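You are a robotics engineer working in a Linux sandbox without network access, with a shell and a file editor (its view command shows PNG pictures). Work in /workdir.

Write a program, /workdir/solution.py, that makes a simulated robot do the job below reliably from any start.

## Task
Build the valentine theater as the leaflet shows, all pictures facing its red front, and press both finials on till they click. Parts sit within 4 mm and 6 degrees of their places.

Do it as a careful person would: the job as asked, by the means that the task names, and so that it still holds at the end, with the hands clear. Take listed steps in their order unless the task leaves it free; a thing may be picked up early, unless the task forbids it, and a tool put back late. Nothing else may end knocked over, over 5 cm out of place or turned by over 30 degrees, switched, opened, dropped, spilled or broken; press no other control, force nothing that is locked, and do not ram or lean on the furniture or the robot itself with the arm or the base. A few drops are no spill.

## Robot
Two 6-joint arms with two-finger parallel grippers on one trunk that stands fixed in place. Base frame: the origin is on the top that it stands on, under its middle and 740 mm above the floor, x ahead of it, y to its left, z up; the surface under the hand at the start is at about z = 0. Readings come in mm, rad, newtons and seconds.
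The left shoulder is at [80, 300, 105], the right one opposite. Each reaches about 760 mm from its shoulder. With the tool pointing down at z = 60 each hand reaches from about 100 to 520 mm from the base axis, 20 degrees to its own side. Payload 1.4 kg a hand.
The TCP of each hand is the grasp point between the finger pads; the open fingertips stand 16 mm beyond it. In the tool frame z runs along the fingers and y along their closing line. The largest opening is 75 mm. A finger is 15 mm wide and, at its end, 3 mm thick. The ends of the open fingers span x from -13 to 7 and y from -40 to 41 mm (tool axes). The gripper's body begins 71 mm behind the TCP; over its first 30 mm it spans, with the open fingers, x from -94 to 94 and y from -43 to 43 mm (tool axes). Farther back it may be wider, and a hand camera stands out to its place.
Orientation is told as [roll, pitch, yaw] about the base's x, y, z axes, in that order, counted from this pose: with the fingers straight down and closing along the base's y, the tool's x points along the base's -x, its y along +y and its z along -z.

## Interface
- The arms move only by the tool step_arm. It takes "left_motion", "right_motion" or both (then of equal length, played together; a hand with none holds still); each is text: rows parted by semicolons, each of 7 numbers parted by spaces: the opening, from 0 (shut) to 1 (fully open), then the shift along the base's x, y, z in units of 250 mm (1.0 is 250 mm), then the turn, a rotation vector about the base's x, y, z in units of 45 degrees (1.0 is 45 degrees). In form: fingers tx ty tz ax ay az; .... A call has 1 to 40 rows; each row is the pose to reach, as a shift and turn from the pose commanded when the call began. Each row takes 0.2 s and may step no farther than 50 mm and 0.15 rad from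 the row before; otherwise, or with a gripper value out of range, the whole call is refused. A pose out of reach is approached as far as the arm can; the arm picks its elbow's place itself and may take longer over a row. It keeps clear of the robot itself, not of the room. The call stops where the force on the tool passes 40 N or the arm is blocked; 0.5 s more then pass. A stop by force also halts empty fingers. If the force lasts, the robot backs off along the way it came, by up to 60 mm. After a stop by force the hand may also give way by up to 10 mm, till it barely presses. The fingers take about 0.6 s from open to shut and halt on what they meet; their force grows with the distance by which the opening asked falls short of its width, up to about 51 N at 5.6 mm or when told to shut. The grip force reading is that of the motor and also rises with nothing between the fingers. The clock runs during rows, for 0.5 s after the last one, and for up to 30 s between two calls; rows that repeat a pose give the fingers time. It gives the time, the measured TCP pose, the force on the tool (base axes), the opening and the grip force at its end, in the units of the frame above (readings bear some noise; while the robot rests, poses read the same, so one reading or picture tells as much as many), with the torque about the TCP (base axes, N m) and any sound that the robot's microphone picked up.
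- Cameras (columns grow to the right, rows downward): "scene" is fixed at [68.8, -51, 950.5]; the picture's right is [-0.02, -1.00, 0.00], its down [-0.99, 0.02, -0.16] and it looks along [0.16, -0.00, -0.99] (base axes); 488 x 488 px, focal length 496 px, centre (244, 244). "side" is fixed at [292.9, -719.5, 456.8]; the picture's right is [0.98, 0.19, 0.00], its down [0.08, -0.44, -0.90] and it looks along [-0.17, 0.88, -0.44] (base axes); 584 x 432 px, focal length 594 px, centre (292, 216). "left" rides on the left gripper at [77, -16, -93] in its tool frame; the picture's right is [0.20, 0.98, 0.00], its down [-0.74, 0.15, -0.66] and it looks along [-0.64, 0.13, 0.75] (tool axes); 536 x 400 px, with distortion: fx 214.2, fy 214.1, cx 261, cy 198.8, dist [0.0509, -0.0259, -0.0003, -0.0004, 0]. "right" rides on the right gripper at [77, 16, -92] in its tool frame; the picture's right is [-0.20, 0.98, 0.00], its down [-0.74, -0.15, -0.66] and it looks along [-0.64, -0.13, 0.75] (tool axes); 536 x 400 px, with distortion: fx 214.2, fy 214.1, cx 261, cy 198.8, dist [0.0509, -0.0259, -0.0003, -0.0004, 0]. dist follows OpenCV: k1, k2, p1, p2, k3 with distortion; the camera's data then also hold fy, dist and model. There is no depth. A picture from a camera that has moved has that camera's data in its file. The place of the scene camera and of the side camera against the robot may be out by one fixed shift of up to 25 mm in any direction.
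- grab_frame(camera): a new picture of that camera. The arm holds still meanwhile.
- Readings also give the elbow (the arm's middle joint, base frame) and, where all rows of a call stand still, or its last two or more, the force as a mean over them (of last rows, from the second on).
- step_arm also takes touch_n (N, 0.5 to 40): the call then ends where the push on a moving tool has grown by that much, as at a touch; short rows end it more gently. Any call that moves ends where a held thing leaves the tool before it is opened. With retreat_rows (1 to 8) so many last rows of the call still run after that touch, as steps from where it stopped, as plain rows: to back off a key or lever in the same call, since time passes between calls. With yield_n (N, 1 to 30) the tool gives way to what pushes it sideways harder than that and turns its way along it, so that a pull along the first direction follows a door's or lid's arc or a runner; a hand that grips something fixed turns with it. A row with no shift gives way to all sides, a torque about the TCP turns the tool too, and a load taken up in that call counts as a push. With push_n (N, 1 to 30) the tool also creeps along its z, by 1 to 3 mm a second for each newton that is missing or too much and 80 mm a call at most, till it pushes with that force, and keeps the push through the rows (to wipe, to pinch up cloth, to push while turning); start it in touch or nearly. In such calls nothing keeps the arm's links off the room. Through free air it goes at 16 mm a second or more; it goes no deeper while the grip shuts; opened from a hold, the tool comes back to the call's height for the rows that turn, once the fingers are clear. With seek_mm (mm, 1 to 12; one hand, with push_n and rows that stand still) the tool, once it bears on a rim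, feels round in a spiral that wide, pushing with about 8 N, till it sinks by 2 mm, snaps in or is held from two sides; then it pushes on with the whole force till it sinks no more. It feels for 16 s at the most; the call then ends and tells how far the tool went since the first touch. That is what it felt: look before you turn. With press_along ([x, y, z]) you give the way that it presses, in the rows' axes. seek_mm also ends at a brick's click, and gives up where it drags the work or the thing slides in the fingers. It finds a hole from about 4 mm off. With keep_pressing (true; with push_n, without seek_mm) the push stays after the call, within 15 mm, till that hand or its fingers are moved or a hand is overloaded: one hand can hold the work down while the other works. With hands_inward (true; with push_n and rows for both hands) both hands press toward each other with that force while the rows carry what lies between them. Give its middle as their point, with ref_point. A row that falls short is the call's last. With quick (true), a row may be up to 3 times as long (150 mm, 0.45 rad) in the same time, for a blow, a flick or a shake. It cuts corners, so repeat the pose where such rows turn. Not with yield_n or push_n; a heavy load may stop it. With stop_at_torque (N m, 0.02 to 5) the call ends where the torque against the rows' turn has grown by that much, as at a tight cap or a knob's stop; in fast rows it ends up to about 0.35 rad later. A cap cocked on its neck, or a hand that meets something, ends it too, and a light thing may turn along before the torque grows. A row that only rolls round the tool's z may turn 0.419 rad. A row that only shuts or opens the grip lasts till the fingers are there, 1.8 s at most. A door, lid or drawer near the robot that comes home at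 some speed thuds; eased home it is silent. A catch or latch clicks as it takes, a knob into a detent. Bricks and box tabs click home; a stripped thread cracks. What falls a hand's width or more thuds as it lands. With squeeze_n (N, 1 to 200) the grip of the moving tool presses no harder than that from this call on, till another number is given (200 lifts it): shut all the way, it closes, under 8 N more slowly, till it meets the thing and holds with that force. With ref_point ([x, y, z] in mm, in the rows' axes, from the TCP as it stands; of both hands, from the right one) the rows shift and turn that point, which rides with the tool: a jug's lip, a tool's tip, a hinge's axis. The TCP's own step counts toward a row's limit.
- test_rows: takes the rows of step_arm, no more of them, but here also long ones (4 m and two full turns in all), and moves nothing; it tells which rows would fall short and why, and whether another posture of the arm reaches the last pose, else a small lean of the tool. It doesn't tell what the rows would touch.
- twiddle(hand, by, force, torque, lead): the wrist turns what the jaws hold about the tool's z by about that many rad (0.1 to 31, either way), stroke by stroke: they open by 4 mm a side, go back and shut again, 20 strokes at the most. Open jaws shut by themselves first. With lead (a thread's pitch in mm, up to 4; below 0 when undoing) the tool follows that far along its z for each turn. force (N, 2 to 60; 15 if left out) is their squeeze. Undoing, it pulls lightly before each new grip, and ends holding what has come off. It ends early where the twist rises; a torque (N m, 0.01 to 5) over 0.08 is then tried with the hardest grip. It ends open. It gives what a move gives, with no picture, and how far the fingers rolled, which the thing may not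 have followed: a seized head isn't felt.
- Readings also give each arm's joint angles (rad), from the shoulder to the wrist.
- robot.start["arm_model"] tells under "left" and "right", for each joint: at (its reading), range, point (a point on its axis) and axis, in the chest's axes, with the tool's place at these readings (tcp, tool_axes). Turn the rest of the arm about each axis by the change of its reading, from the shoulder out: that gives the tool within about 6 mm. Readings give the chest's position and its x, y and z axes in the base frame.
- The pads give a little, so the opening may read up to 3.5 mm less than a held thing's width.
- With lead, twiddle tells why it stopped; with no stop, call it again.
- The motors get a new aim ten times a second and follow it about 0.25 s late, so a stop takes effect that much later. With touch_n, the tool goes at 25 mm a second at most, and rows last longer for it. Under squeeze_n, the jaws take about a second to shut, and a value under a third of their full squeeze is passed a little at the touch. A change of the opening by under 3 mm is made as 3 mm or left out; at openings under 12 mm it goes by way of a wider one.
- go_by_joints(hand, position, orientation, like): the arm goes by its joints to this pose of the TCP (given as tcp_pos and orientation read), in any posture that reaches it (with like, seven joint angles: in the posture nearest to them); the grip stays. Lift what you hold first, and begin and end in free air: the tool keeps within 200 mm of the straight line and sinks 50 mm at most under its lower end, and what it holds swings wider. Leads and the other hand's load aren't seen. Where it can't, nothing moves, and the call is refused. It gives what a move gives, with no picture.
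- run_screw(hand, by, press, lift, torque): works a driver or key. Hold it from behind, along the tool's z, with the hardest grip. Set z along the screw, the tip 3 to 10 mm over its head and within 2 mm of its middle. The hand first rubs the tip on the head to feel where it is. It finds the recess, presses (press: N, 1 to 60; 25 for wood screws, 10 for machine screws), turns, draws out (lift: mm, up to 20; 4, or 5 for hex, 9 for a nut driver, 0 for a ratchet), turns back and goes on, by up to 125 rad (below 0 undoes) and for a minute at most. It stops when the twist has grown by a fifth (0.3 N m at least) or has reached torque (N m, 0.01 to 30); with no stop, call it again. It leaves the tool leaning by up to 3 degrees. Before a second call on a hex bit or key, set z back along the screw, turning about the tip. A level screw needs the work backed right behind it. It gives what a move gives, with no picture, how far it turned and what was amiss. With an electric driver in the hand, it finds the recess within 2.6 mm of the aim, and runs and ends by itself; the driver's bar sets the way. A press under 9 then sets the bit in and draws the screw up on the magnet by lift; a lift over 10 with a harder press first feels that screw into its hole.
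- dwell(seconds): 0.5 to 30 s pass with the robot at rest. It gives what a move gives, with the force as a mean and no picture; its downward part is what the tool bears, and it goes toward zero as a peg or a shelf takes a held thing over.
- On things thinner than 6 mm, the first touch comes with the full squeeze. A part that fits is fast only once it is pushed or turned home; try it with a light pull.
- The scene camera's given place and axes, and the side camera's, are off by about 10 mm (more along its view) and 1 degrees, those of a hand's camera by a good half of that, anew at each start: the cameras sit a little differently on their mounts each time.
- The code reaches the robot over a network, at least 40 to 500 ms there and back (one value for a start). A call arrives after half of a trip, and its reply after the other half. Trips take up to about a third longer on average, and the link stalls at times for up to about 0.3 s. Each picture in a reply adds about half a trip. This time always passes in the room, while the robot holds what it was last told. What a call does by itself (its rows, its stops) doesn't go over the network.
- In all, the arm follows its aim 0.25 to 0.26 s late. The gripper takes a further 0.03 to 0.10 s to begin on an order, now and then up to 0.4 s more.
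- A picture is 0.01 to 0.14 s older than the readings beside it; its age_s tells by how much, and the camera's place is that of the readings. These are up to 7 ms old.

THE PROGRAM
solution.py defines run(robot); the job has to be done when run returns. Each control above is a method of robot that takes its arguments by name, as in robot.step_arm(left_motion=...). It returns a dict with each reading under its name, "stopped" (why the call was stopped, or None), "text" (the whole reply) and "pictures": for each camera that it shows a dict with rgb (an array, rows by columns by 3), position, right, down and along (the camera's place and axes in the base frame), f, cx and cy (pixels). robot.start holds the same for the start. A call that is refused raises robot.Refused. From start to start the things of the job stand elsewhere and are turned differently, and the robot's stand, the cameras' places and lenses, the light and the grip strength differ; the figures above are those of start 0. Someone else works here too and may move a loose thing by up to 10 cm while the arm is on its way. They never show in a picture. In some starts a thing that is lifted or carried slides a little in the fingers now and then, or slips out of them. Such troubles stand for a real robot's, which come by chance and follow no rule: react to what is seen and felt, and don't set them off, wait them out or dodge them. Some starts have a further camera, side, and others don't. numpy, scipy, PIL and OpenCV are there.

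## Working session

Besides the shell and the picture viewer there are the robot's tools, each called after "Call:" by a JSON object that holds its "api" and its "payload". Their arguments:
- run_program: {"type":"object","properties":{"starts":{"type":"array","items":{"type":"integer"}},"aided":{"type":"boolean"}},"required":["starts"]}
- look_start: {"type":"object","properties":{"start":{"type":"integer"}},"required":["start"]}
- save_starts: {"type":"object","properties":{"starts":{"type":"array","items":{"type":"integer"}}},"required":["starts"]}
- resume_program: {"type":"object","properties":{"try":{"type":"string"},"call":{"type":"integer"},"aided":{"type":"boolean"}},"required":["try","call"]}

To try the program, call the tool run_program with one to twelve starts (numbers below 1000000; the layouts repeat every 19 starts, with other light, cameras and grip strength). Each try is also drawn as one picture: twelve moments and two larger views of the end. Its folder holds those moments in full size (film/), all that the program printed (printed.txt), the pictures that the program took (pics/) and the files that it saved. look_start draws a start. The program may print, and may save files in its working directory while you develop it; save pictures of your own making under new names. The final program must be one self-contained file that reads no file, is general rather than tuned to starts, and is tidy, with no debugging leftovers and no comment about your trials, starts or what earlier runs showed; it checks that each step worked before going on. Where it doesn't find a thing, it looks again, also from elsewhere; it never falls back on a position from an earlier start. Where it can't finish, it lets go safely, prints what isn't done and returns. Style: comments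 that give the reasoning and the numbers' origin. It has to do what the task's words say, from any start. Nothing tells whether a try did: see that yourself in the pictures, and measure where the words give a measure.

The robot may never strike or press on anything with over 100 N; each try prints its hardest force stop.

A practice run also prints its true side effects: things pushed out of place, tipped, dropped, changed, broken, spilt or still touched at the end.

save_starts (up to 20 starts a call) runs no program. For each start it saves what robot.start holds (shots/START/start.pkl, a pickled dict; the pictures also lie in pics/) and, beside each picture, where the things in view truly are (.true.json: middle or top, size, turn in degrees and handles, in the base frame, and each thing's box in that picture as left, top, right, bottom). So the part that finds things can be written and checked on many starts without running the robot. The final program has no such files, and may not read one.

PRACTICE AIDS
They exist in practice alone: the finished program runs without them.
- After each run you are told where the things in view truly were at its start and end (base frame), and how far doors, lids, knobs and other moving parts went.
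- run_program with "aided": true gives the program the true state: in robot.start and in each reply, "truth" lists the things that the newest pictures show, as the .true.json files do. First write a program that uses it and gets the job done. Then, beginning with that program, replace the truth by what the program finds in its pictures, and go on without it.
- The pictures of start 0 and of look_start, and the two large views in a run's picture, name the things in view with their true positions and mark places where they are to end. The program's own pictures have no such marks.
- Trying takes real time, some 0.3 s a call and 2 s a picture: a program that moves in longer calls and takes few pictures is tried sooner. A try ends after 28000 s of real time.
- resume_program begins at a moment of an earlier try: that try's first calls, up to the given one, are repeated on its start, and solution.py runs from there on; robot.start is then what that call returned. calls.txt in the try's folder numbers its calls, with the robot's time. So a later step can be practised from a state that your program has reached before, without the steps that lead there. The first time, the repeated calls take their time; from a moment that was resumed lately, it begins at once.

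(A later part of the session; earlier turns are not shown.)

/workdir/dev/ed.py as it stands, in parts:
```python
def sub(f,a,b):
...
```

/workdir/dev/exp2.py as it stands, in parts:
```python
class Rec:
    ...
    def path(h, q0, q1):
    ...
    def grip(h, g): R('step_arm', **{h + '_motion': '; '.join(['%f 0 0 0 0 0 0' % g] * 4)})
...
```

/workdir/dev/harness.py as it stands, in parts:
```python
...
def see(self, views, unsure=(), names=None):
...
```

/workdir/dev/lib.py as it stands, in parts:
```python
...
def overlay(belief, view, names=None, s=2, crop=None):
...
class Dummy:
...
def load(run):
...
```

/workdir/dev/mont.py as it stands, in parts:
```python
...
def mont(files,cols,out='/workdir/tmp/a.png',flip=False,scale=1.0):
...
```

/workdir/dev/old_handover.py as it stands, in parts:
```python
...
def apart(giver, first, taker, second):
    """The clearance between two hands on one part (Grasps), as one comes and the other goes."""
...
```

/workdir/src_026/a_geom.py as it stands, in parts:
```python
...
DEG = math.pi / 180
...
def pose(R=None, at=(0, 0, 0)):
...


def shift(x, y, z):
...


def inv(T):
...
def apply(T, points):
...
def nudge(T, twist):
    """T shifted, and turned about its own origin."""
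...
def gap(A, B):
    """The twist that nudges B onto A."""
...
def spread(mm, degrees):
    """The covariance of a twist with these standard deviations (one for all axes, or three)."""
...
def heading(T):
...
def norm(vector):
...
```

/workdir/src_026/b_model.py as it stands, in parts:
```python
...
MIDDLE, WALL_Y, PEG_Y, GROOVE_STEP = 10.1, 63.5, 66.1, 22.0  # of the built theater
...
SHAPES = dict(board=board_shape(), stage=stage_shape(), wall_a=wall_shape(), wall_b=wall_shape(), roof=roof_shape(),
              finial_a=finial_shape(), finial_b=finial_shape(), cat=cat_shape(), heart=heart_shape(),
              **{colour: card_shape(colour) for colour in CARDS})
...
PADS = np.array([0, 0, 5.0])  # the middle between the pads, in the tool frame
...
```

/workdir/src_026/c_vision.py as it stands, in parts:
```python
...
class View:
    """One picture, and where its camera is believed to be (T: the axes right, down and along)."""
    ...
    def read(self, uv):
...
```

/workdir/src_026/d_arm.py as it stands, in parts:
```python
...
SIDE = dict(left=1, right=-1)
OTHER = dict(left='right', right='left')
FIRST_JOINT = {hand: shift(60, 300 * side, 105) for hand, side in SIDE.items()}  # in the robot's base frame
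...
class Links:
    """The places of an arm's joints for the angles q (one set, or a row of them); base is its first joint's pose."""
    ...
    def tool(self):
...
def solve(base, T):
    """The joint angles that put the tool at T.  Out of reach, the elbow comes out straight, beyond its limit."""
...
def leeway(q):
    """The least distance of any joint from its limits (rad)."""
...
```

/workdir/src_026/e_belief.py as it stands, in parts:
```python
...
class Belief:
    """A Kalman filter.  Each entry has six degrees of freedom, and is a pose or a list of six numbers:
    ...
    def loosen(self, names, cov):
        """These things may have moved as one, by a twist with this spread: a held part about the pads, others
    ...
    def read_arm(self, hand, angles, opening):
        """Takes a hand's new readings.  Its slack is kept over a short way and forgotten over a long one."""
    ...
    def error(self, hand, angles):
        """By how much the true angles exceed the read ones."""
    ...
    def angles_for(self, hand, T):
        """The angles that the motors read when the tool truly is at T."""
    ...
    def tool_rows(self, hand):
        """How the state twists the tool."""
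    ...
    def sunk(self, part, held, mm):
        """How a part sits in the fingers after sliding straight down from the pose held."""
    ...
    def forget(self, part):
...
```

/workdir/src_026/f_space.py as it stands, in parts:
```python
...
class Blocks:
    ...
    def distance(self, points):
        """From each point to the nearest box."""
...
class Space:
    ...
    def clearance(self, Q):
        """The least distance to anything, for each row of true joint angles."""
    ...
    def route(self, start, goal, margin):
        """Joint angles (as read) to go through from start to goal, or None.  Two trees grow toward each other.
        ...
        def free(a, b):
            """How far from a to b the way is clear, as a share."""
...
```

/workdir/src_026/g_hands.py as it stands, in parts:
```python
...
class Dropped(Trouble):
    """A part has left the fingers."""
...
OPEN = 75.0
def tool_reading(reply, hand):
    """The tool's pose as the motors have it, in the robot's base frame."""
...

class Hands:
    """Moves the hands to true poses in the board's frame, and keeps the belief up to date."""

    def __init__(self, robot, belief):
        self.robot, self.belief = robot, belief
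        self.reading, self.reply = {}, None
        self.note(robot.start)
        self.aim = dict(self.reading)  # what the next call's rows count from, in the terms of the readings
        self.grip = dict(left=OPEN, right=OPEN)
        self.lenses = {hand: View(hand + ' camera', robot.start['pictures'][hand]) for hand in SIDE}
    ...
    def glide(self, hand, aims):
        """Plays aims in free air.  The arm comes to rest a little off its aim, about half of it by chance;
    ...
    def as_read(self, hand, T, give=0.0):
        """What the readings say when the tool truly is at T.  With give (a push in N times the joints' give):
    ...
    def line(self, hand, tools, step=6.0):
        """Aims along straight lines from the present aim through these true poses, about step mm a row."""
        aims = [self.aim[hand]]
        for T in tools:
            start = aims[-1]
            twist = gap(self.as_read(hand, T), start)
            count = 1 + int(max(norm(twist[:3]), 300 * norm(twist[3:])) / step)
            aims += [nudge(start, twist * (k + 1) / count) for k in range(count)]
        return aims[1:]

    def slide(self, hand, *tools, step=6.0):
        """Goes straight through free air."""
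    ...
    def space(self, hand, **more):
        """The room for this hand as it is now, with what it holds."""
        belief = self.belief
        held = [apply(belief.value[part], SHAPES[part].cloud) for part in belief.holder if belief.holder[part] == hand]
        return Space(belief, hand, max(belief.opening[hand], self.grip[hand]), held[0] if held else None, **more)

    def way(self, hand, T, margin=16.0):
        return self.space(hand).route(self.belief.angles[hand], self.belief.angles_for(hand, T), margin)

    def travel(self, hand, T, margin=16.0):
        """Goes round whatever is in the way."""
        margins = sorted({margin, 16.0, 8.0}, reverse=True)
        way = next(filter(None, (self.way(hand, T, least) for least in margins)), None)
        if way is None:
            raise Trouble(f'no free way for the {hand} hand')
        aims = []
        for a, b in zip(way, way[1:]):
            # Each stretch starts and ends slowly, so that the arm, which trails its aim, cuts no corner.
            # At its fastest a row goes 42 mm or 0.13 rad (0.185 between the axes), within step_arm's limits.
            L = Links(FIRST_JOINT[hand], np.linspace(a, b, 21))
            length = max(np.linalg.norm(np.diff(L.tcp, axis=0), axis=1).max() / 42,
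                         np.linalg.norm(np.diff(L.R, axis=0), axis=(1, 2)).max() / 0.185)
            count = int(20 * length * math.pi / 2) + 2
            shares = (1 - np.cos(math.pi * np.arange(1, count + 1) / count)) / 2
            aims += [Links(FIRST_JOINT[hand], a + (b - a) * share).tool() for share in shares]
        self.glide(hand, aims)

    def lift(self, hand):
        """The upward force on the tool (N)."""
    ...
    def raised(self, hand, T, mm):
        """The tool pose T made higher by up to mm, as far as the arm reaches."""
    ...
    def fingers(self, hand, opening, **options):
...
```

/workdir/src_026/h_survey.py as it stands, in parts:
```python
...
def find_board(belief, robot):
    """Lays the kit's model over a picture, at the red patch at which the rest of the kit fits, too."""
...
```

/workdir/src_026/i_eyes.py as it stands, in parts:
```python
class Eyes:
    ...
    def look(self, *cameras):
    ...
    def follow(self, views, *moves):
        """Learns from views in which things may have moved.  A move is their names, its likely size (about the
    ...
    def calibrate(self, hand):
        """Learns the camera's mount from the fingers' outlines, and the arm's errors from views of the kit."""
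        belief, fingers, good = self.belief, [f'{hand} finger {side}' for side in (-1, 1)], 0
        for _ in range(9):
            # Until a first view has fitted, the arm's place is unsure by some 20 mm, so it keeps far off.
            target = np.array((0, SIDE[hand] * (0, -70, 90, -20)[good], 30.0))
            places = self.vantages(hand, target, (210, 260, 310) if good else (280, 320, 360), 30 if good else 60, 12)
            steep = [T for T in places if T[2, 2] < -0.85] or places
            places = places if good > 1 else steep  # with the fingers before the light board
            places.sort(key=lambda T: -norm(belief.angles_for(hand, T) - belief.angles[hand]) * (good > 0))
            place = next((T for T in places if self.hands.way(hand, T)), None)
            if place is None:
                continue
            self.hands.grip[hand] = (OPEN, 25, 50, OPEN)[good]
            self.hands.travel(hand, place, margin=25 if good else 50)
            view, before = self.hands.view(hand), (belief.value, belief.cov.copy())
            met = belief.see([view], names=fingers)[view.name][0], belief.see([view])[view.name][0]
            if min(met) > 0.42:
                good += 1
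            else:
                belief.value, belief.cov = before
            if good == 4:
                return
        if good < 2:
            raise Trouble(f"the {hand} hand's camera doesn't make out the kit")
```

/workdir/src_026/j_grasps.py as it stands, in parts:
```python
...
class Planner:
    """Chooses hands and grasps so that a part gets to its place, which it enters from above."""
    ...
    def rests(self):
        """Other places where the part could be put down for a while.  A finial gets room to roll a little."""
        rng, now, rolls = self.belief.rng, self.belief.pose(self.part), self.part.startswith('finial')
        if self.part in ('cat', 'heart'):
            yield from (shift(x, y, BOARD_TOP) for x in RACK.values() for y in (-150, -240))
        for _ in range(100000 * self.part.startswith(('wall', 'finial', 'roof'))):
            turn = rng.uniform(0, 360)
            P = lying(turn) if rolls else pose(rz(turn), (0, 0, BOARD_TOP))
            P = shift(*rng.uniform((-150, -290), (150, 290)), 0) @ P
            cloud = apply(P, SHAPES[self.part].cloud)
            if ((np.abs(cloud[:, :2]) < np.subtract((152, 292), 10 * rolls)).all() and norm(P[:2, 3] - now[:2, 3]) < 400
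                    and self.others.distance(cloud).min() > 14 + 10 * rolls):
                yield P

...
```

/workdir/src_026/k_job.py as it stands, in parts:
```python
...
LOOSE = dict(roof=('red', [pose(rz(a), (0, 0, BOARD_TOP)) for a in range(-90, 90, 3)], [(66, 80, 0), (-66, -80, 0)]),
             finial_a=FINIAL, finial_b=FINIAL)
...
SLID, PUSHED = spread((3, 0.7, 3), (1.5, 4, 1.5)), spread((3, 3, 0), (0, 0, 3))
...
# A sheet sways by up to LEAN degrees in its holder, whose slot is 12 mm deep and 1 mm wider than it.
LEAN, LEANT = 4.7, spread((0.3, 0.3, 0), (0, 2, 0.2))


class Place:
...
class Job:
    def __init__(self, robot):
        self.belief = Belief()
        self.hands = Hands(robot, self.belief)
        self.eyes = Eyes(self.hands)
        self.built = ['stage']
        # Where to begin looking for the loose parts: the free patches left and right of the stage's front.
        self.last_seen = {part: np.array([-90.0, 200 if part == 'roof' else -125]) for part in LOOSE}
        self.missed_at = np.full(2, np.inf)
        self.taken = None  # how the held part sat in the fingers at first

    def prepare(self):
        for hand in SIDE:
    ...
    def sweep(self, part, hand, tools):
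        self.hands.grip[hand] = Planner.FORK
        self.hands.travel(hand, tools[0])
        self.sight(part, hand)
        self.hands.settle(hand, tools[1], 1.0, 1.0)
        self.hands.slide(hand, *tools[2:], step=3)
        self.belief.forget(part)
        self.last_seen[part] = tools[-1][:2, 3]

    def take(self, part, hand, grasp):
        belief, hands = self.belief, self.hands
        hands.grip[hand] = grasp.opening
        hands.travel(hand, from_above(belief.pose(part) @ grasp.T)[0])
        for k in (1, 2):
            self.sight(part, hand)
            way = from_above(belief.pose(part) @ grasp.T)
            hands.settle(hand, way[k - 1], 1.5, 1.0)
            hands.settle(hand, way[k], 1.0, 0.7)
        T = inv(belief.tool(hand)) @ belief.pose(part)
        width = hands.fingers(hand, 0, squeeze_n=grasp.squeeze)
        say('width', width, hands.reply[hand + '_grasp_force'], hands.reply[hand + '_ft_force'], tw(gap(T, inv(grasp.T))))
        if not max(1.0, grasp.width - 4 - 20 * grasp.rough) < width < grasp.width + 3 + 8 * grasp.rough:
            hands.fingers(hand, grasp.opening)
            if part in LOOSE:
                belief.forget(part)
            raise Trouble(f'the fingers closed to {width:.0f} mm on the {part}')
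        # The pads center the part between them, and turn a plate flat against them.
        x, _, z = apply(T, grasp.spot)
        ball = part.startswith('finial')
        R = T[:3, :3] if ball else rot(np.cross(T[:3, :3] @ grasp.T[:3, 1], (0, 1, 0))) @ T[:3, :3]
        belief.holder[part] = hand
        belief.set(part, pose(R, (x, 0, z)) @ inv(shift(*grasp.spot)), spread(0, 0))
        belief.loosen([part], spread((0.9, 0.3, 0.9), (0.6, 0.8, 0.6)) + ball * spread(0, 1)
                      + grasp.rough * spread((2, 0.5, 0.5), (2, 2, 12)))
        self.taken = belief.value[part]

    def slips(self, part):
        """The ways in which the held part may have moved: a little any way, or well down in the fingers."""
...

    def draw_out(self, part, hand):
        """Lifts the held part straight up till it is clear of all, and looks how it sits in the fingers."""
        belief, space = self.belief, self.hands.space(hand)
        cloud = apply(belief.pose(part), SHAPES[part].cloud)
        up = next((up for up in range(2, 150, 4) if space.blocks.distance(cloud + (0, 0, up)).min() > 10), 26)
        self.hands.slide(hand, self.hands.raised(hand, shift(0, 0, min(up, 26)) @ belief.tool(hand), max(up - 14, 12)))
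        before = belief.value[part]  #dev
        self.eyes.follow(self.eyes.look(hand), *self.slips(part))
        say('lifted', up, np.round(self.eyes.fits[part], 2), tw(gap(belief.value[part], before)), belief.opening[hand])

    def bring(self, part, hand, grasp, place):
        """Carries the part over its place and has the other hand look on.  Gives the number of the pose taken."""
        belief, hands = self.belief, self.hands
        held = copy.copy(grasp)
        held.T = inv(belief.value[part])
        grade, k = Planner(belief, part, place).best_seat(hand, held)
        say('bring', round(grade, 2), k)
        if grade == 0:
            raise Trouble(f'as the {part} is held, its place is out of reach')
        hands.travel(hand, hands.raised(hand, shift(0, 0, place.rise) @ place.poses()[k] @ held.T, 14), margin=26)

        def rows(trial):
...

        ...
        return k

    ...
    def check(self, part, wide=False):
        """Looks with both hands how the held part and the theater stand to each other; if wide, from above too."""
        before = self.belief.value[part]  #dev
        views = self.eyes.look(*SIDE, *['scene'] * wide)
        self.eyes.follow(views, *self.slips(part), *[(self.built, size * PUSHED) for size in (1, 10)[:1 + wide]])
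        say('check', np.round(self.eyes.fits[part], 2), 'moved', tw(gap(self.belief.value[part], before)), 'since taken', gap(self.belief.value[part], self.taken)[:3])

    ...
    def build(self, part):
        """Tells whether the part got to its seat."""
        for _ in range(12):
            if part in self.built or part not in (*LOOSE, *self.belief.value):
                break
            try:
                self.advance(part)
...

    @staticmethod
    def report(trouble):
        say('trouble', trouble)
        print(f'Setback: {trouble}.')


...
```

```bash
cd /workdir; cat src/h_survey.py; cat runs/026_start127/pics/080_right.json; ls shots | tr '\n' ' '; ls runs/027_start127 runs/028_start127 runs/029_start132; cat runs/02[789]*/printed.txt | cut -c1-400 | head -40
```

```text
# ---------------------------------------------------------------- finding the kit

def packed():
    """Where the kit's board holds each thing, with the doubt of that.  The holders leave the cards room to
    lean, and the walls room to shift; the roof and the finials are loose, and are searched for."""
    upright = spread((1.5, 1.5, 0.2), (0.3, 1.0, 0.5))
    kit = dict(board=(np.eye(4), spread(0, 0)), room=(np.eye(4), spread(0, 0)), leaflet=(LEAFLET, spread(0, 0)),
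               stage=(np.eye(4), spread((1, 1, 0.1), (0.03, 0.03, 0.3))),
               wall_a=(shift(72, 150, BOARD_TOP), spread((1.5, 0.8, 0.2), (0.5, 0.2, 0.5))),
               wall_b=(shift(72, 230, BOARD_TOP), spread((1.5, 0.8, 0.2), (0.5, 0.2, 0.5))),
               cat=(shift(-100, -187.1, BOARD_TOP), upright), heart=(shift(-100, -262, BOARD_TOP), upright))
    for colour, x in RACK.items():
        kit[colour] = pose(ry(-1.5), (x, -195, BOARD_TOP)), spread((0.6, 1.5, 0.2), (0.2, 2.0, 0.3))
    return kit


def red_fronts(robot):
    """The red patches that may be the stage's front (33 x 164), each with its camera and its picture: first in
    the scene camera's picture of the start, then in a new one from each camera."""
    for camera in (None, *robot.start['pictures']):
        picture = (robot.grab_frame(camera=camera) if camera else robot.start)['pictures'][camera or 'scene']
        for front in red_plates(View(camera, picture), STAGE_TOP, (33, 164), (40, 620), (-480, 480), 4):
            yield camera or 'scene', picture, front


def find_board(belief, robot):
    """Lays the kit's model over a picture, at the red patch at which the rest of the kit fits, too."""
    start, best = robot.start, (0.35,)  # a right fit has a merit of over 0.45, a wrong one of under 0.3
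    for camera, picture, front in red_fronts(robot):
        for name, (T, cov) in packed().items():
            belief.set(name, T, cov)
        view = View('scene camera', picture)  # whichever camera it is, it stands in for that one here
        told, T = view.T, inv(front @ shift(69, 0, 0)) @ view.T
        # Tilting the camera about the board changes its picture little, shifting it much.
        belief.set(view.name, T, carry(T[:3, 3]) @ spread((5, 5, 20), (1.2, 1.2, 2.5)) @ carry(T[:3, 3]).T)
        merit = belief.see([view], names=['board', 'stage', 'wall_a', 'wall_b', *CARDS])[view.name][0]
        if merit > best[0]:
            best = merit, camera, told, dict(belief.value), belief.cov.copy()
        if merit > 0.45:
            break
    if len(best) == 1:
        raise Trouble('the theater kit is not in sight')
    _, camera, told, belief.value, belief.cov = best
    # The camera's told tilt is off by about a degree, which is worse than knowing that the table is level.
    T = belief.value['scene camera']
    R = rz(heading(T @ inv(told)))
    origin = pose(R, (*(T[:3, 3] - R @ told[:3, 3])[:2], 0))
    if camera != 'scene':
        belief.set('scene camera', origin @ View('scene', start['pictures']['scene']).T, spread(18, 1.3))
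    # The figures below are the means and spreads of the arms' errors, as fitted to many camera poses.
    for hand in SIDE:
        belief.set(hand + ' base', origin @ FIRST_JOINT[hand] @ pose(rot((0, -0.02, 0)), (0, 0, -1.6)),
                   spread((16, 16, 2), (0.25, 0.3, 1.3)))
        belief.set(hand + ' joints', (0, 0.008, -0.004, 0, 0, 0.014),
                   np.diag(np.array([0.001, 0.007, 0.007, 0.033, 0.02, 0.016]) ** 2))
        belief.set(hand + ' slack', np.zeros(6), SLACK)
        mount = inv(tool_reading(start, hand)) @ View(hand, start['pictures'][hand]).T
        belief.set(hand + ' camera', shift(-3, 0, 4) @ mount, spread(7, 0.9))
{"position": [454.7, -134.8, 165.5], "right": [-0.9961, 0.082, 0.0305], "down": [0.0517, 0.2706, 0.9613], "along": [0.0705, 0.9592, -0.2738], "f": 214.2, "cx": 261.0, "cy": 198.8, "fy": 214.1, "dist": [0.0509, -0.0259, -0.0003, -0.0004, 0], "model": "radial", "age_s": 0.025}0 1 10 11 12 13 14 15 16 17 18 2 23 3 4 5 5000 5001 5002 5003 5004 5005 5006 5007 5008 5009 5010 5011 5012 5013 5014 5015 5016 5017 5018 6 7 8 9 runs/027_start127:
calls.txt
film
film.png
pics
printed.txt
solution.py

runs/028_start127:
calls.txt
film
film.png
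pics
printed.txt
solution.py

runs/029_start132:
calls.txt
film
film.png
pics
printed.txt
solution.py
{'left_tcp_pos': [291.3, 477.1, 288.3], 'left_orientation': [0.002, -0.728, 0.682], 'left_ft_force': [0.6, -1.2, 0.6], 'left_gripper_width': 33.5, 'right_tcp_pos': [279.7, -474.8, 282.5], 'right_orientation': [-0.063, -0.682, -0.597], 'right_ft_force': [0.0, -0.1, -0.3], 'right_gripper_width': 75.1}
side {'name': 'grooved side wall', 'centre': [437.0, -29.0, 76.0], 'size': [13.0, 124.0, 140.0], 'yaw': -178.0, 'tilt': 0, 'foot_top_z': [6.0, 146.0]}
side {'name': 'grooved side wall', 'centre': [367.0, 220.0, 76.0], 'size': [13.0, 124.0, 140.0], 'yaw': -90.0, 'tilt': 0, 'foot_top_z': [6.0, 146.0]}
scene {'name': 'grooved side wall', 'centre': [437.0, -29.0, 76.0], 'size': [13.0, 124.0, 140.0], 'yaw': -178.0, 'tilt': 0, 'foot_top_z': [6.0, 146.0]}
scene {'name': 'grooved side wall', 'centre': [367.0, 220.0, 76.0], 'size': [13.0, 124.0, 140.0], 'yaw': -90.0, 'tilt': 0, 'foot_top_z': [6.0, 146.0]}
{'left_tcp_pos': [291.2, 477.1, 288.3], 'left_orientation': [0.002, -0.728, 0.682], 'left_ft_force': [0.6, -1.2, 0.6], 'left_gripper_width': 33.5, 'right_tcp_pos': [462.4, -17.5, 131.2], 'right_orientation': [-0.098, -0.571, 1.714], 'right_ft_force': [1.1, 2.9, 5.7], 'right_gripper_width': 33.8}
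side {'name': 'grooved side wall', 'centre': [458.0, -29.0, 74.0], 'size': [13.0, 124.0, 140.0], 'yaw': -178.0, 'tilt': 17, 'foot_top_z': [6.0, 143.0]}
side {'name': 'grooved side wall', 'centre': [367.0, 220.0, 76.0], 'size': [13.0, 124.0, 140.0], 'yaw': -90.0, 'tilt': 0, 'foot_top_z': [6.0, 146.0]}
side {'name': 'theater stage', 'centre': [293.0, -10.0, 16.0], 'size': [164.0, 168.0, 20.0], 'yaw': -90.0, 'tilt': 0, 'foot_top_z': [6.0, 26.0]}
scene {'name': 'grooved side wall', 'centre': [458.0, -29.0, 74.0], 'size': [13.0, 124.0, 140.0], 'yaw': -178.0, 'tilt': 17, 'foot_top_z': [6.0, 143.0]}
scene {'name': 'grooved side wall', 'centre': [367.0, 220.0, 76.0], 'size': [13.0, 124.0, 140.0], 'yaw': -90.0, 'tilt': 0, 'foot_top_z': [6.0, 146.0]}
scene {'name': 'theater stage', 'centre': [293.0, -10.0, 16.0], 'size': [164.0, 168.0, 20.0], 'yaw': -90.0, 'tilt': 0, 'foot_top_z': [6.0, 26.0]}
{'left_tcp_pos': [294.5, 479.7, 292.5], 'left_orientation': [0.011, -0.756, 0.636], 'left_ft_force': [-0.4, 0.3, -0.5], 'left_gripper_width': 34.4, 'right_tcp_pos': [305.4, -62.9, 139.0], 'right_orientation': [0.051, -0.48, -0.042], 'right_ft_force': [-1.5, 3.2, 2.9], 'right_gripper_width': 12.4}
side {'name': 'grooved side wall', 'centre': [255.0, -50.0, 115.0], 'size': [13.0, 124.0, 140.0], 'yaw': 90.0, 'tilt': 54, 'foot_top_z': [23.0, 206.0]}
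side {'name': 'grooved side wall', 'centre': [367.0, 220.0, 76.0], 'size': [13.0, 124.0, 140.0], 'yaw': -90.0, 'tilt': 0, 'foot_top_z': [6.0, 146.0]}
side {'name': 'theater stage', 'centre': [329.0, -48.0, 16.0], 'size': [164.0, 168.0, 20.0], 'yaw': -114.0, 'tilt': 0, 'foot_top_z': [6.0, 26.0]}
scene {'name': 'grooved side wall', 'centre': [255.0, -50.0, 115.0], 'size': [13.0, 124.0, 140.0], 'yaw': 90.0, 'tilt': 54, 'foot_top_z': [23.0, 206.0]}
scene {'name': 'grooved side wall', 'centre': [367.0, 220.0, 76.0], 'size': [13.0, 124.0, 140.0], 'yaw': -90.0, 'tilt': 0, 'foot_top_z': [6.0, 146.0]}
scene {'name': 'theater stage', 'centre': [329.0, -48.0, 16.0], 'size': [164.0, 168.0, 20.0], 'yaw': -114.0, 'tilt': 0, 'foot_top_z': [6.0, 26.0]}
```

Call:
{"api": "save_starts", "payload": {"starts": [127,134]}}

```text
shots/127: start.pkl, pics/000_scene.true.json, pics/000_right.true.json, pics/000_left.true.json, pics/000_side.true.json
shots/134: start.pkl, pics/000_scene.true.json, pics/000_right.true.json, pics/000_left.true.json, pics/000_side.true.json
```

```bash
cd /workdir; export OMP_NUM_THREADS=1; cat > dev/replay.py <<'E'
# replay.py run start lastpic : the arms' calibration from the saved pictures alone
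exec(open('/workdir/dev/lib.py').read())
def say(*a): pass
run,k,last=sys.argv[1],int(sys.argv[2]),int(sys.argv[3])
start=pickle.load(open(f'/workdir/shots/{k}/start.pkl','rb')); R=Dummy(start)
b=Belief(); H=Hands(R,b); find_board(b,R)
mount={h: inv(tool_reading(start,h))@View(h,start['pictures'][h]).T for h in SIDE}
d=glob.glob(f'/workdir/runs/{run}*')[0]
files=sorted(glob.glob(d+'/pics/*.png'),key=lambda s:int(os.path.basename(s).split('_')[0])); cnt=dict(left=0,right=0)
park={h:np.array((SIDE[h]*0.65,-0.25,1.5,1.17,0,0)) for h in SIDE}
for f in files:
    n,c=os.path.basename(f)[:-4].split('_'); n=int(n)
    if n==0 or n>last: continue
    p=json.load(open(f[:-4]+'.json')); p['rgb']=cv2.imread(f)[:,:,::-1].copy(); v=View(c+' camera',p)
    if c=='scene':
        for h in SIDE: b.read_arm(h,park[h],34)
        b.see([v]); 
        if 'wall_a' in b.value: b.forget('wall_a')
        continue
    T=v.T@inv(mount[c]); cal=cnt[c]<4
    b.read_arm(OTHER[c],park[OTHER[c]],34)
    b.read_arm(c,solve(FIRST_JOINT[c],T),(OPEN,25,50,OPEN)[cnt[c]] if cal else 34); cnt[c]+=1
    before=b.tool(c); m0=None
    if cal: m0=b.see([v],names=[f'{c} finger {s}' for s in (-1,1)])[v.name]
    sd=np.sqrt(np.diag(b.tool_rows(c)@b.cov@b.tool_rows(c).T))
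    m=b.see([v])[v.name]; g=gap(b.tool(c),before)
    print(n,c,'read',T[:3,3].round(),'true',b.tool(c)[:3,3].round(1),'hd %.0f'%heading(b.tool(c)),'fingers',None if m0 is None else round(m0[0],2),'fit %.2f'%m[0],'surprise',np.r_[g[:3],g[3:]/DEG].round(1),'sd',sd[:3].round(1))
    if len(sys.argv)>4 and str(n) in sys.argv[4:]: ims=globals().setdefault('ims',[]); ims.append(overlay(b,v,s=1.4))
print({h:b.value[h+' joints'].round(3) for h in SIDE})
if len(sys.argv)>4: mont(ims,2)
E
python3 dev/replay.py 026_start127 127 90; python3 dev/replay.py 026_start134 134 100
```

```text
6 left read [217.  88. 158.] true [-80.7  95.7 155. ] hd 129 fingers 0.78 fit 0.68 surprise [-6.8 16.2 -0.9 -0.9  0.7 -0.5] sd [17.4 17.9  3.5]
8 left read [357. -47. 103.] true [ 60.7 -39.8 100.5] hd 67 fingers 0.64 fit 0.65 surprise [ 1.7  1.6  0.5 -0.4 -0.3 -0.1] sd [2.2 1.6 1.6]
11 left read [227. 139.  86.] true [-71.7 147.9  83.6] hd 177 fingers 0.81 fit 0.57 surprise [-0.  -0.4  0.4  0.3  0.1 -0. ] sd [1.1 0.9 1. ]
14 left read [345.  34. 156.] true [ 47.4  41.8 155.6] hd 40 fingers 0.74 fit 0.61 surprise [ 0.   0.7 -0.4 -0.1  0.1  0. ] sd [0.8 0.8 0.9]
20 right read [322. -22. 229.] true [ 17.2  -0.  227.5] hd -97 fingers 0.79 fit 0.72 surprise [-11.3  30.7   1.    4.   -0.4  -0.7] sd [17.9 18.3  4.6]
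22 right read [310. -64.  93.] true [  9.  -44.2  95.4] hd -172 fingers 0.71 fit 0.68 surprise [-0.  -1.5  0.9 -0.2 -0.2 -0.2] sd [1.5 1.4 1.1]
25 right read [ 269. -110.  118.] true [-39.3 -93.2 119.5] hd -62 fingers 0.75 fit 0.69 surprise [-0.7 -0.8 -0.1  0.1 -0.1  0. ] sd [1.1 1.3 1.2]
28 right read [296. -21. 114.] true [ -3.9  -2.6 114.8] hd 180 fingers 0.64 fit 0.72 surprise [ 0.1 -0.1  0.6 -0.  -0.1  0.1] sd [0.8 0.8 0.9]
35 left read [368. 142. 121.] true [ 70.9 151.1 120.5] hd 180 fingers None fit 0.56 surprise [ 0.7 -0.5  0.2 -0.   0.1 -0. ] sd [0.8 0.8 0.8]
38 left read [366. 141. 107.] true [ 69.8 150.6 107. ] hd 180 fingers None fit 0.57 surprise [ 0.1 -0.1  0.1  0.   0.   0. ] sd [0.4 0.4 0.4]
44 left read [366. 141. 127.] true [ 68.8 150.4 126.2] hd 180 fingers None fit 0.55 surprise [ 0.3  0.5 -0.3  0.1  0.   0. ] sd [0.5 0.4 0.4]
49 left read [437. -26. 123.] true [142.  -15.8 121. ] hd 92 fingers None fit 0.57 surprise [ 0.5  1.  -0.4 -0.1 -0.1  0.2] sd [0.7 0.8 0.8]
50 right read [327. -22. 126.] true [ 22.2  -3.1 133.3] hd -148 fingers None fit 0.64 surprise [-0.2  0.3  1.  -0.1 -0.1  0.1] sd [0.7 0.7 0.7]
58 left read [436. -27. 104.] true [140.9 -16.1 101.7] hd 92 fingers None fit 0.57 surprise [ 0.2  0.6 -0.3 -0.  -0.   0.1] sd [0.7 0.7 0.7]
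59 right read [327. -22. 126.] true [ 22.1  -3.2 133. ] hd -148 fingers None fit 0.63 surprise [-0.2  0.2  0.7 -0.1 -0.1  0.1] sd [0.7 0.7 0.7]
72 left read [438. -28. 127.] true [142.9 -18.3 125.1] hd 91 fingers None fit 0.58 surprise [ 0.   0.   0.3 -0.1 -0.   0.1] sd [0.7 0.7 0.7]
73 right read [327. -22. 126.] true [ 22.2  -3.4 133. ] hd -148 fingers None fit 0.62 surprise [-0.   0.   0.6 -0.1 -0.1  0. ] sd [0.7 0.7 0.7]
80 right read [463. -19. 130.] true [163.8  -2.  137.2] hd -82 fingers None fit 0.62 surprise [-0.5  3.2  2.9  0.9 -0.5  0.4] sd [0.7 0.8 0.9]
89 right read [478. -17. 119.] true [180.9  -1.1 126.3] hd -80 fingers None fit 0.60 surprise [ 2.5 -0.1  0.   0.2 -0.3 -0.3] sd [0.5 0.6 0.6]
{'left': array([ 0.  ,  0.01, -0.01, -0.01,  0.02,  0.03]), 'right': array([-0.  ,  0.01,  0.  , -0.07, -0.04,  0.03])}
5 left read [201. 102. 109.] true [-144.6   59.9  109.6] hd 175 fingers 0.64 fit 0.64 surprise [-11.3   2.9   3.2  -1.9  -0.    3.3] sd [17.5 17.6  4.7]
8 left read [347.  20. 105.] true [ -1.9 -20.7 103.7] hd 90 fingers 0.53 fit 0.57 surprise [-7.6 -4.9  0.1  1.2 -0.7 -0.4] sd [1.8 1.8 2.3]
11 left read [288.  84.  84.] true [-55.4  41.   84.8] hd -152 fingers 0.76 fit 0.65 surprise [ 1.1 -0.4  0.6  0.1  0.1  0.2] sd [0.8 0.8 0.8]
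14 left read [351.  79. 103.] true [  2.7  38.6 102.1] hd 119 fingers 0.71 fit 0.60 surprise [-0.5  0.1 -0.4  0.2 -0.1 -0. ] sd [0.8 0.8 0.9]
18 right read [258.  41. 200.] true [-93.    1.2 191.5] hd -149 fingers 0.72 fit 0.66 surprise [-16.    6.1  -4.9   1.9   2.4  -4.6] sd [18.4 18.1  4.7]
21 right read [381.  99. 139.] true [ 30.3  53.  125.5] hd -67 fingers 0.57 fit 0.68 surprise [-2.8  1.7  0.1  0.4 -0.1  0.2] sd [1.4 1.4 1.3]
24 right read [ 247. -104.  145.] true [ -98.7 -144.7  143.7] hd 126 fingers 0.64 fit 0.59 surprise [ 3.1 -0.6  1.5  0.1  0.2 -0. ] sd [1.9 1.  1.2]
27 right read [368.  64. 164.] true [ 19.5  18.  149.3] hd -87 fingers 0.73 fit 0.67 surprise [ 1.2 -0.9 -0.9  0.1 -0.1 -0. ] sd [0.8 0.7 0.8]
33 left read [415. 190. 118.] true [ 68.9 148.2 119.8] hd 180 fingers None fit 0.61 surprise [ 0.3 -1.3 -0.9  0.  -0.1 -0. ] sd [0.9 0.9 0.9]
41 left read [416. 193. 106.] true [ 69.5 150.8 107.6] hd 180 fingers None fit 0.60 surprise [-0.1  0.3  0.2  0.  -0.   0.1] sd [0.4 0.4 0.4]
48 left read [415. 192. 123.] true [ 68.8 149.6 125.2] hd -180 fingers None fit 0.62 surprise [ 0.3 -0.6 -0.3  0.   0.  -0.1] sd [0.5 0.5 0.4]
54 left read [459.  -6. 124.] true [110.2 -43.9 121.7] hd 86 fingers None fit 0.52 surprise [-0.1  1.  -0.   0.1 -0.1 -0. ] sd [0.8 0.7 0.8]
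55 right read [332. -32. 161.] true [-15.8 -72.4 153.8] hd 176 fingers None fit 0.56 surprise [ 0.5 -0.2  0.7 -0.1 -0.  -0.1] sd [0.7 0.7 0.7]
63 left read [455. -10. 102.] true [106.7 -47.6  98.8] hd 86 fingers None fit 0.49 surprise [ 0.2  0.8 -0.7  0.   0.1 -0. ] sd [0.7 0.7 0.7]
64 right read [332. -32. 161.] true [-16.  -72.4 153.7] hd 176 fingers None fit 0.57 surprise [ 0.3  0.   0.4 -0.1 -0.  -0.1] sd [0.7 0.7 0.7]
77 left read [458. -13. 126.] true [110.  -51.2 123.8] hd 85 fingers None fit 0.53 surprise [-0.1  0.1  0.3  0.  -0.  -0.1] sd [0.7 0.7 0.7]
78 right read [332. -32. 161.] true [-16.1 -72.3 153.6] hd 176 fingers None fit 0.56 surprise [ 0.2  0.1  0.3 -0.   0.  -0. ] sd [0.7 0.7 0.7]
90 right read [457. -10. 127.] true [107.  -54.9 123.7] hd -95 fingers None fit 0.64 surprise [ 0.   1.1  2.8  0.3 -0.1  0. ] sd [0.7 0.8 1. ]
94 right read [458.  -8. 112.] true [106.6 -52.9 108.8] hd -94 fingers None fit 0.64 surprise [-0.8  0.5  0.5  0.  -0.1  0.1] sd [0.4 0.5 0.5]
{'left': array([-0.  ,  0.01, -0.01, -0.01, -0.02, -0.06]), 'right': array([-0.  ,  0.01, -0.  ,  0.  , -0.04,  0.09])}
```

```bash
cd /workdir; cat dev/ed.py; grep -n "grip\[" src/*.py; grep -n "PADS" src/*.py | head -4; cat > /tmp/e1.py <<'E'
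import sys; sys.path.insert(0,'/workdir/dev')
from ed import sub
sub('g_hands.py','''class Hands:
''','''def straight(start, end, step=6.0):
    """Poses along the straight line from start to end, about step mm apart."""
    twist = gap(end, start)
    count = 1 + int(max(norm(twist[:3]), 300 * norm(twist[3:])) / step)
    return [nudge(start, twist * (k + 1) / count) for k in range(count)]


class Hands:
''')
sub('g_hands.py','''            start = aims[-1]
            twist = gap(self.as_read(hand, T), start)
            count = 1 + int(max(norm(twist[:3]), 300 * norm(twist[3:])) / step)
            aims += [nudge(start, twist * (k + 1) / count) for k in range(count)]
''','''            aims += straight(aims[-1], self.as_read(hand, T), step)
''')
sub('g_hands.py','''max(belief.opening[hand], self.grip[hand]), held''','''belief.opening[hand], held''')
sub('g_hands.py','''    def way(self, hand, T, margin=16.0):
        return self.space(hand).route(self.belief.angles[hand], self.belief.angles_for(hand, T), margin)

    def travel(self, hand, T, margin=16.0):
        """Goes round whatever is in the way."""
''','''    def perch(self, hand, T):
        """The read joint angles for the tool straight over T, where it has some room or as much as can be had.
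        An arm under way strays by some 10 mm, and what it holds may slide down by more than that."""
        space, heights = self.space(hand), np.arange(0, 90, 5)
        Q = np.array([self.belief.angles_for(hand, shift(0, 0, z) @ T) for z in heights])
        room = space.clearance(Q + self.belief.error(hand, Q[0]))
        barred = np.maximum.accumulate((np.array([leeway(q) for q in Q]) < 0.06) | (room < min(room[0], 8) - 1))
        wanted = 40 if hand in self.belief.holder.values() else 24
        return Q[np.argmax(np.where(barred, -np.inf, np.minimum(room, wanted) - heights / 20))]

    def way(self, hand, T, margin=16.0):
        return self.space(hand).route(self.perch(hand, self.belief.tool(hand)), self.perch(hand, T), margin)

    def travel(self, hand, T, margin=16.0):
        """Goes round whatever is in the way; out of a tight spot and into one, slowly and straight up or down."""
''')
sub('g_hands.py','''        aims = []
        for a, b in zip(way, way[1:]):''','''        aims = straight(self.aim[hand], Links(FIRST_JOINT[hand], way[0]).tool())
        for a, b in zip(way, way[1:]):''')
sub('g_hands.py','''        self.glide(hand, aims)

    def lift''','''        self.glide(hand, aims + straight(aims[-1], Links(FIRST_JOINT[hand], self.belief.angles_for(hand, T)).tool()))

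    def lift''')
sub('i_eyes.py','''            self.hands.grip[hand] = (OPEN, 25, 50, OPEN)[good]
''','''            self.hands.fingers(hand, (OPEN, 25, 50, OPEN)[good])
''')
sub('k_job.py','''        self.hands.grip[hand] = Planner.FORK
''','''        self.hands.fingers(hand, Planner.FORK)
''')
sub('k_job.py','''        hands.grip[hand] = grasp.opening
''','''        hands.fingers(hand, grasp.opening)
''')
E
python3 /tmp/e1.py
```

```text
def sub(f,a,b):
    f='/workdir/src/'+f
    s=open(f).read(); assert s.count(a)==1,(f,a,s.count(a)); open(f,'w').write(s.replace(a,b))
src/g_hands.py:41:            rows = [(self.grip[hand] / OPEN, *gap(T, self.aim[hand]) / ROW) for T in aims[k:k + 40]]
src/g_hands.py:95:        return Space(belief, hand, max(belief.opening[hand], self.grip[hand]), held[0] if held else None, **more)
src/g_hands.py:132:        self.grip[hand] = opening
src/i_eyes.py:102:            self.hands.grip[hand] = (OPEN, 25, 50, OPEN)[good]
src/k_job.py:228:        self.hands.grip[hand] = Planner.FORK
src/k_job.py:238:        hands.grip[hand] = grasp.opening
src/b_model.py:170:PADS = np.array([0, 0, 5.0])  # the middle between the pads, in the tool frame
src/e_belief.py:30:        pivot = PADS if names[0] in self.holder else self.value[names[0]][:3, 3]
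```

```bash
cd /workdir; export OMP_NUM_THREADS=1; sed -n 4,40p runs/020_start76/said.txt | cut -c1-170; cat > dev/widths.py <<'E'
# changes of the opening while the grip is shut
import sys,glob,pickle,re,numpy as np
for r in sys.argv[1:]:
  for d in sorted(glob.glob(f'/workdir/runs/{r}*/log.pkl')):
    D=pickle.load(open(d,'rb')); plans=[(int(l.split()[0][1:-1]),l.split()[2]) for l in open(d.replace('log.pkl','said.txt')) if ' PLAN ' in l]
    last={}
    for n,(name,kw,q) in enumerate(D['log'],1):
        if name!='step_arm': continue
        h='left' if 'left_motion' in kw else 'right'
        if float(kw[h+'_motion'].split()[0])>0: last.pop(h,None); continue
        w=q[h+'_gripper_width']
        if h in last and abs(w-last[h])>1.5: print(d.split('/')[-2],n,[p for m,p in plans if m<n][-1],last[h],'->',w,'rows',kw[h+'_motion'].count(';')+1)
        last[h]=w
E
python3 dev/widths.py 015 016 017 019 020 021 023
```

```text
[22] mark wall_a
[22] PLAN wall_a right hd0 t50 at(0, 0, 98) 0 False (array([134.11, 110.7 ]), 86) (3.15, 1)
[24] approach wall_a [  0.42 104.  ] [-0.03 -0.11  0.04 -0.01 -0.    0.04]
[30] approach wall_a [ 0.49 98.  ] [-0.03 -0.05  0.01 -0.02  0.01  0.01]
[34] width 12.5 51.2 [0.7, -0.1, 0.1] [-0.49  0.44 -0.42 -0.03 -0.03  0.12]
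[36] lifted 22 [  0.48 109.  ] [-0.37  0.17  0.13 -0.1  -0.12  0.11] 12.5
[36] bring 2 0
[37] watch 40 (np.float64(0.76), array([-108.81,  195.26,   93.09]))
[40] check [  0.14 169.  ] moved [-0.01 -0.07  0.06  0.04  0.03 -0.01] since taken [-0.38  0.1   0.2 ]
[40] mark wall_a over
[46] WIDE wall_a 9 [  0.14 183.  ] [  0.21 138.  ] [-4.65  2.71 -5.12  1.16  2.1  -0.34]
[46] check [  0.21 138.  ] moved [ 2.29  4.81  4.89 -1.15 -0.96  1.92] since taken [1.91 4.91 5.09]
[50] check [  0.19 177.  ] moved [-0.22  0.25 -0.26 -0.3   0.16 -0.27] since taken [1.68 5.15 4.83]
[50] hover [ 0.  0. -0.] off [-1.45  0.43  1.3  -0.07  0.42  0.23]
[57] feel True [(7.7, 0.4, -1.5), (5.1, 1.1, -0.3), (4.5, 2.0, 0.3), (4.3, 3.3, -0.2), (3.0, 3.5, 0.2), (1.0, 3.0, 0.1), (0.4, 3.9, 3.1)] max 3.1 [-1.63  1.37  0.43  0.1 
[60] mark left
[62] left wall_a [  0.33 162.  ] [-2.31  1.42 -0.11 -0.01 -0.23  2.1 ]
[65] mark wall_a
[65] PLAN wall_a left hd180 t30 at(0, 0, 98) 0 False None 3.17
[67] approach wall_a [  0.03 121.  ] [-0.01 -0.    0.02  0.01  0.02  0.  ]
[70] approach wall_a [  0.02 128.  ] [-0.02  0.02 -0.01  0.    0.01  0.03]
[72] width 12.5 51.1 [0.3, -0.6, 1.5] [-0.44  0.95 -0.52 -0.26 -0.05  0.24]
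[74] lifted 10 [  0.18 125.  ] [-1.69  0.3  -0.18 -0.32 -0.72 -0.22] 12.5
[74] bring 1.83 0
[75] watch 16 (np.float64(0.31), array([ -21.09, -297.9 ,  207.28]))
[78] WIDE wall_a 25 [  0.19 198.  ] [  0.35 196.  ] [ 0.27  0.33 -7.18  0.23 -0.42 -0.41]
[78] check [  0.35 196.  ] moved [ 2.46 -0.07  7.04  0.31 -0.49  0.53] since taken [0.77 0.23 6.87]
[78] mark wall_a over
[83] check [  0.37 174.  ] moved [ 0.02  0.07  0.05 -0.05  0.03  0.01] since taken [0.79 0.29 6.92]
[83] hover [-0. -0.  0.] off [ 0.11 -0.61 -0.9  -0.01 -0.07  0.08]
[97] feel False [(17.6, 1.7, -1.6), (17.5, 2.8, -0.9), (14.9, 1.4, -0.5), (15.1, 1.6, -0.5), (13.9, 2.1, -1.7), (12.4, 1.5, -1.7), (11.2, 1.1, -1.1), (10.9, 1.7, -2.1), (
[105] feel True [(9.1, 1.0, -0.9), (6.3, 1.1, 0.3), (4.5, 0.5, -0.5), (1.9, -0.6, -1.5), (1.5, 0.5, -0.3), (0.8, 1.3, 2.5), (0.7, 2.7, 0.3), (0.0, 3.5, 4.0)] max 4.0 [ 1.
[108] mark left
[110] left wall_a [  0.42 197.  ] [ 0.19  0.11  0.11  0.02  0.01 -0.03]
[110] cpu 48
[113] mark wall_b
[113] PLAN wall_b left hd0 t40 at(0, 0, 98) 0 False None 3.4
015_start33 29 wall_a 12.5 -> 5.7 rows 6
020_start80 466 roof 17.2 -> 0.0 rows 37
020_start88 68 wall_a 12.5 -> 0.0 rows 29
021_start107 526 finial_a 19.5 -> 0.0 rows 26
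```

```bash
cd /workdir; cat > /tmp/e2.py <<'E'
import sys; sys.path.insert(0,'/workdir/dev')
from ed import sub
sub('g_hands.py','''        room = space.clearance(Q + self.belief.error(hand, Q[0]))
        barred = np.maximum.accumulate((np.array([leeway(q) for q in Q]) < 0.06) | (room < min(room[0], 8) - 1))
''','''        free, room = np.array([leeway(q) for q in Q]), space.clearance(Q + self.belief.error(hand, Q[0]))
        barred = np.maximum.accumulate((free < min(free[0], 0.06)) | (room < min(room[0], 8) - 1))
''')
sub('k_job.py','''    def draw_out(self, part, hand):
        """Lifts the held part straight up till it is clear of all, and looks how it sits in the fingers."""
        belief, space = self.belief, self.hands.space(hand)
        cloud = apply(belief.pose(part), SHAPES[part].cloud)
''','''    def caught_by_peg(self, part):
        """Tells whether a wall has just slid so far that the fingers have shut on its 7 mm peg, and notes that."""
        belief = self.belief
        above = PEG[2] - apply(inv(belief.value[part]), PADS)[2]
        if not (part.startswith('wall') and belief.opening[belief.holder[part]] < 9.5 and above > 8):
            return False
        T = belief.sunk(part, belief.value[part], above)
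        self.taken = belief.value[part] = shift(0, -apply(T, PEG)[1], 0) @ T
        belief.loosen([part], SLID + spread(0, 3))
        return True

    def draw_out(self, part, hand):
        """Lifts the held part straight up till it is clear of all, and looks how it sits in the fingers."""
        belief, space, start = self.belief, self.hands.space(hand), self.belief.pose(part)
        cloud = apply(start, SHAPES[part].cloud)
''')
sub('k_job.py','''        before = belief.value[part]  #dev
        self.eyes.follow(self.eyes.look(hand), *self.slips(part))
''','''        if self.caught_by_peg(part):  # a poor hold, and the wall has hardly left its place
            self.hands.slide(hand, shift(0, 0, min(0, start[2, 3] - belief.pose(part)[2, 3])) @ belief.tool(hand))
            raise Dropped(f'the {part} slid through the fingers')
        before = belief.value[part]  #dev
        self.eyes.follow(self.eyes.look(hand), *self.slips(part))
''')
sub('k_job.py','''        before = self.belief.value[part]  #dev
        views = self.eyes.look(*SIDE, *['scene'] * wide)
''','''        self.caught_by_peg(part)
        before = self.belief.value[part]  #dev
        views = self.eyes.look(*SIDE, *['scene'] * wide)
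''')
sub('k_job.py','''LEAN, LEANT = 4.7, spread((0.3, 0.3, 0), (0, 2, 0.2))
''','''LEAN, LEANT = 4.7, spread((0.3, 0.3, 0), (0, 2, 0.2))
PEG = np.array([0, PEG_Y - WALL_Y, 138])  # on a wall: the pads' middle, when the fingertips hold it by its peg
''')
sub('k_job.py','''        hands.travel(hand, hands.raised(hand, shift(0, 0, place.rise) @ place.poses()[k] @ held.T, 14), margin=26)
''','''        spare = 28 if part.startswith('wall') else 14  # for what the part may slide down on the way
        hands.travel(hand, hands.raised(hand, shift(0, 0, place.rise) @ place.poses()[k] @ held.T, spare), margin=30)
''')
sub('k_job.py','''        for _ in range(12):
            if part in self.built or part not in (*LOOSE, *self.belief.value):
''','''        self.setbacks = 0
        for _ in range(12):
            if part in self.built or part not in (*LOOSE, *self.belief.value) or self.setbacks > 10:
''')
sub('k_job.py','''    @staticmethod
    def report(trouble):
''','''    def report(self, trouble):
        self.setbacks += 1
''')
sub('k_job.py','''        self.taken = None  # how the held part sat in the fingers at first
''','''        self.taken = None  # how the held part sat in the fingers at first
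        self.setbacks = 0  # with the part at hand
''')
sub('j_grasps.py','''        """Other places where the part could be put down for a while.  A finial gets room to roll a little."""
''','''        """Other places where the part could be put down for a while.  A finial gets room to roll a little, and
        a wall, which topples at a touch, as much."""
''')
sub('j_grasps.py','''self.others.distance(cloud).min() > 14 + 10 * rolls):''','''self.others.distance(cloud).min() > (14 if self.part == 'roof' else 24)):''')
E
python3 /tmp/e2.py; cat dev/t53.py | head -30; cat dev/t60.py | head -30
```

```text
exec(open('/workdir/dev/lib.py').read())
def desc(g):
    z=g.T[:3,2]; return 'hd%d t%d y%d z%d s%d'%(round(math.atan2(-g.T[0,1],g.T[1,1])/DEG),round(math.acos(-z[2])/DEG),g.spot[0]+g.spot[1],g.spot[2],g.short)
for run in sys.argv[1:]:
    D=load(run); out=[]; seen=set()
    for n,(label,_) in D['marks'].items():
        if label in CARDS+('wall_a','wall_b') and (label not in seen or label=='wall_a'):
            seen.add(label); job=job_at(D,n); P=Planner(job.belief,label,seat_of(job.belief,label)); t=time.time(); p=P.plan()
            out.append('%s %s %s %s%s %.0fs'%(label,p[0][0],desc(p[1]),P.note,' R' if p[2] is not None else '',time.time()-t))
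    print(run,' | '.join(out),flush=True)
exec(open('/workdir/dev/lib.py').read())
def desc(g):
    z=g.T[:3,2]; return 'hd%d t%d x%d z%d'%(round(math.atan2(-g.T[0,1],g.T[1,1])/DEG),round(math.acos(-z[2])/DEG),g.spot[0]+g.spot[1],g.spot[2])
for run in sys.argv[1:]:
    D=load(run); out=[]; seen=set()
    for n,(label,_) in D['marks'].items():
        if label in ('wall_a','wall_b'):
            job=job_at(D,n); P=Planner(job.belief,label,seat_of(job.belief,label)); t=time.time(); p=P.plan()
            out.append('%s %s %s %s%s %.0fs'%(label,p[0][0],desc(p[1]),P.note,' R' if p[2] is not None else '',time.time()-t))
    print(run,' | '.join(out),flush=True)
```

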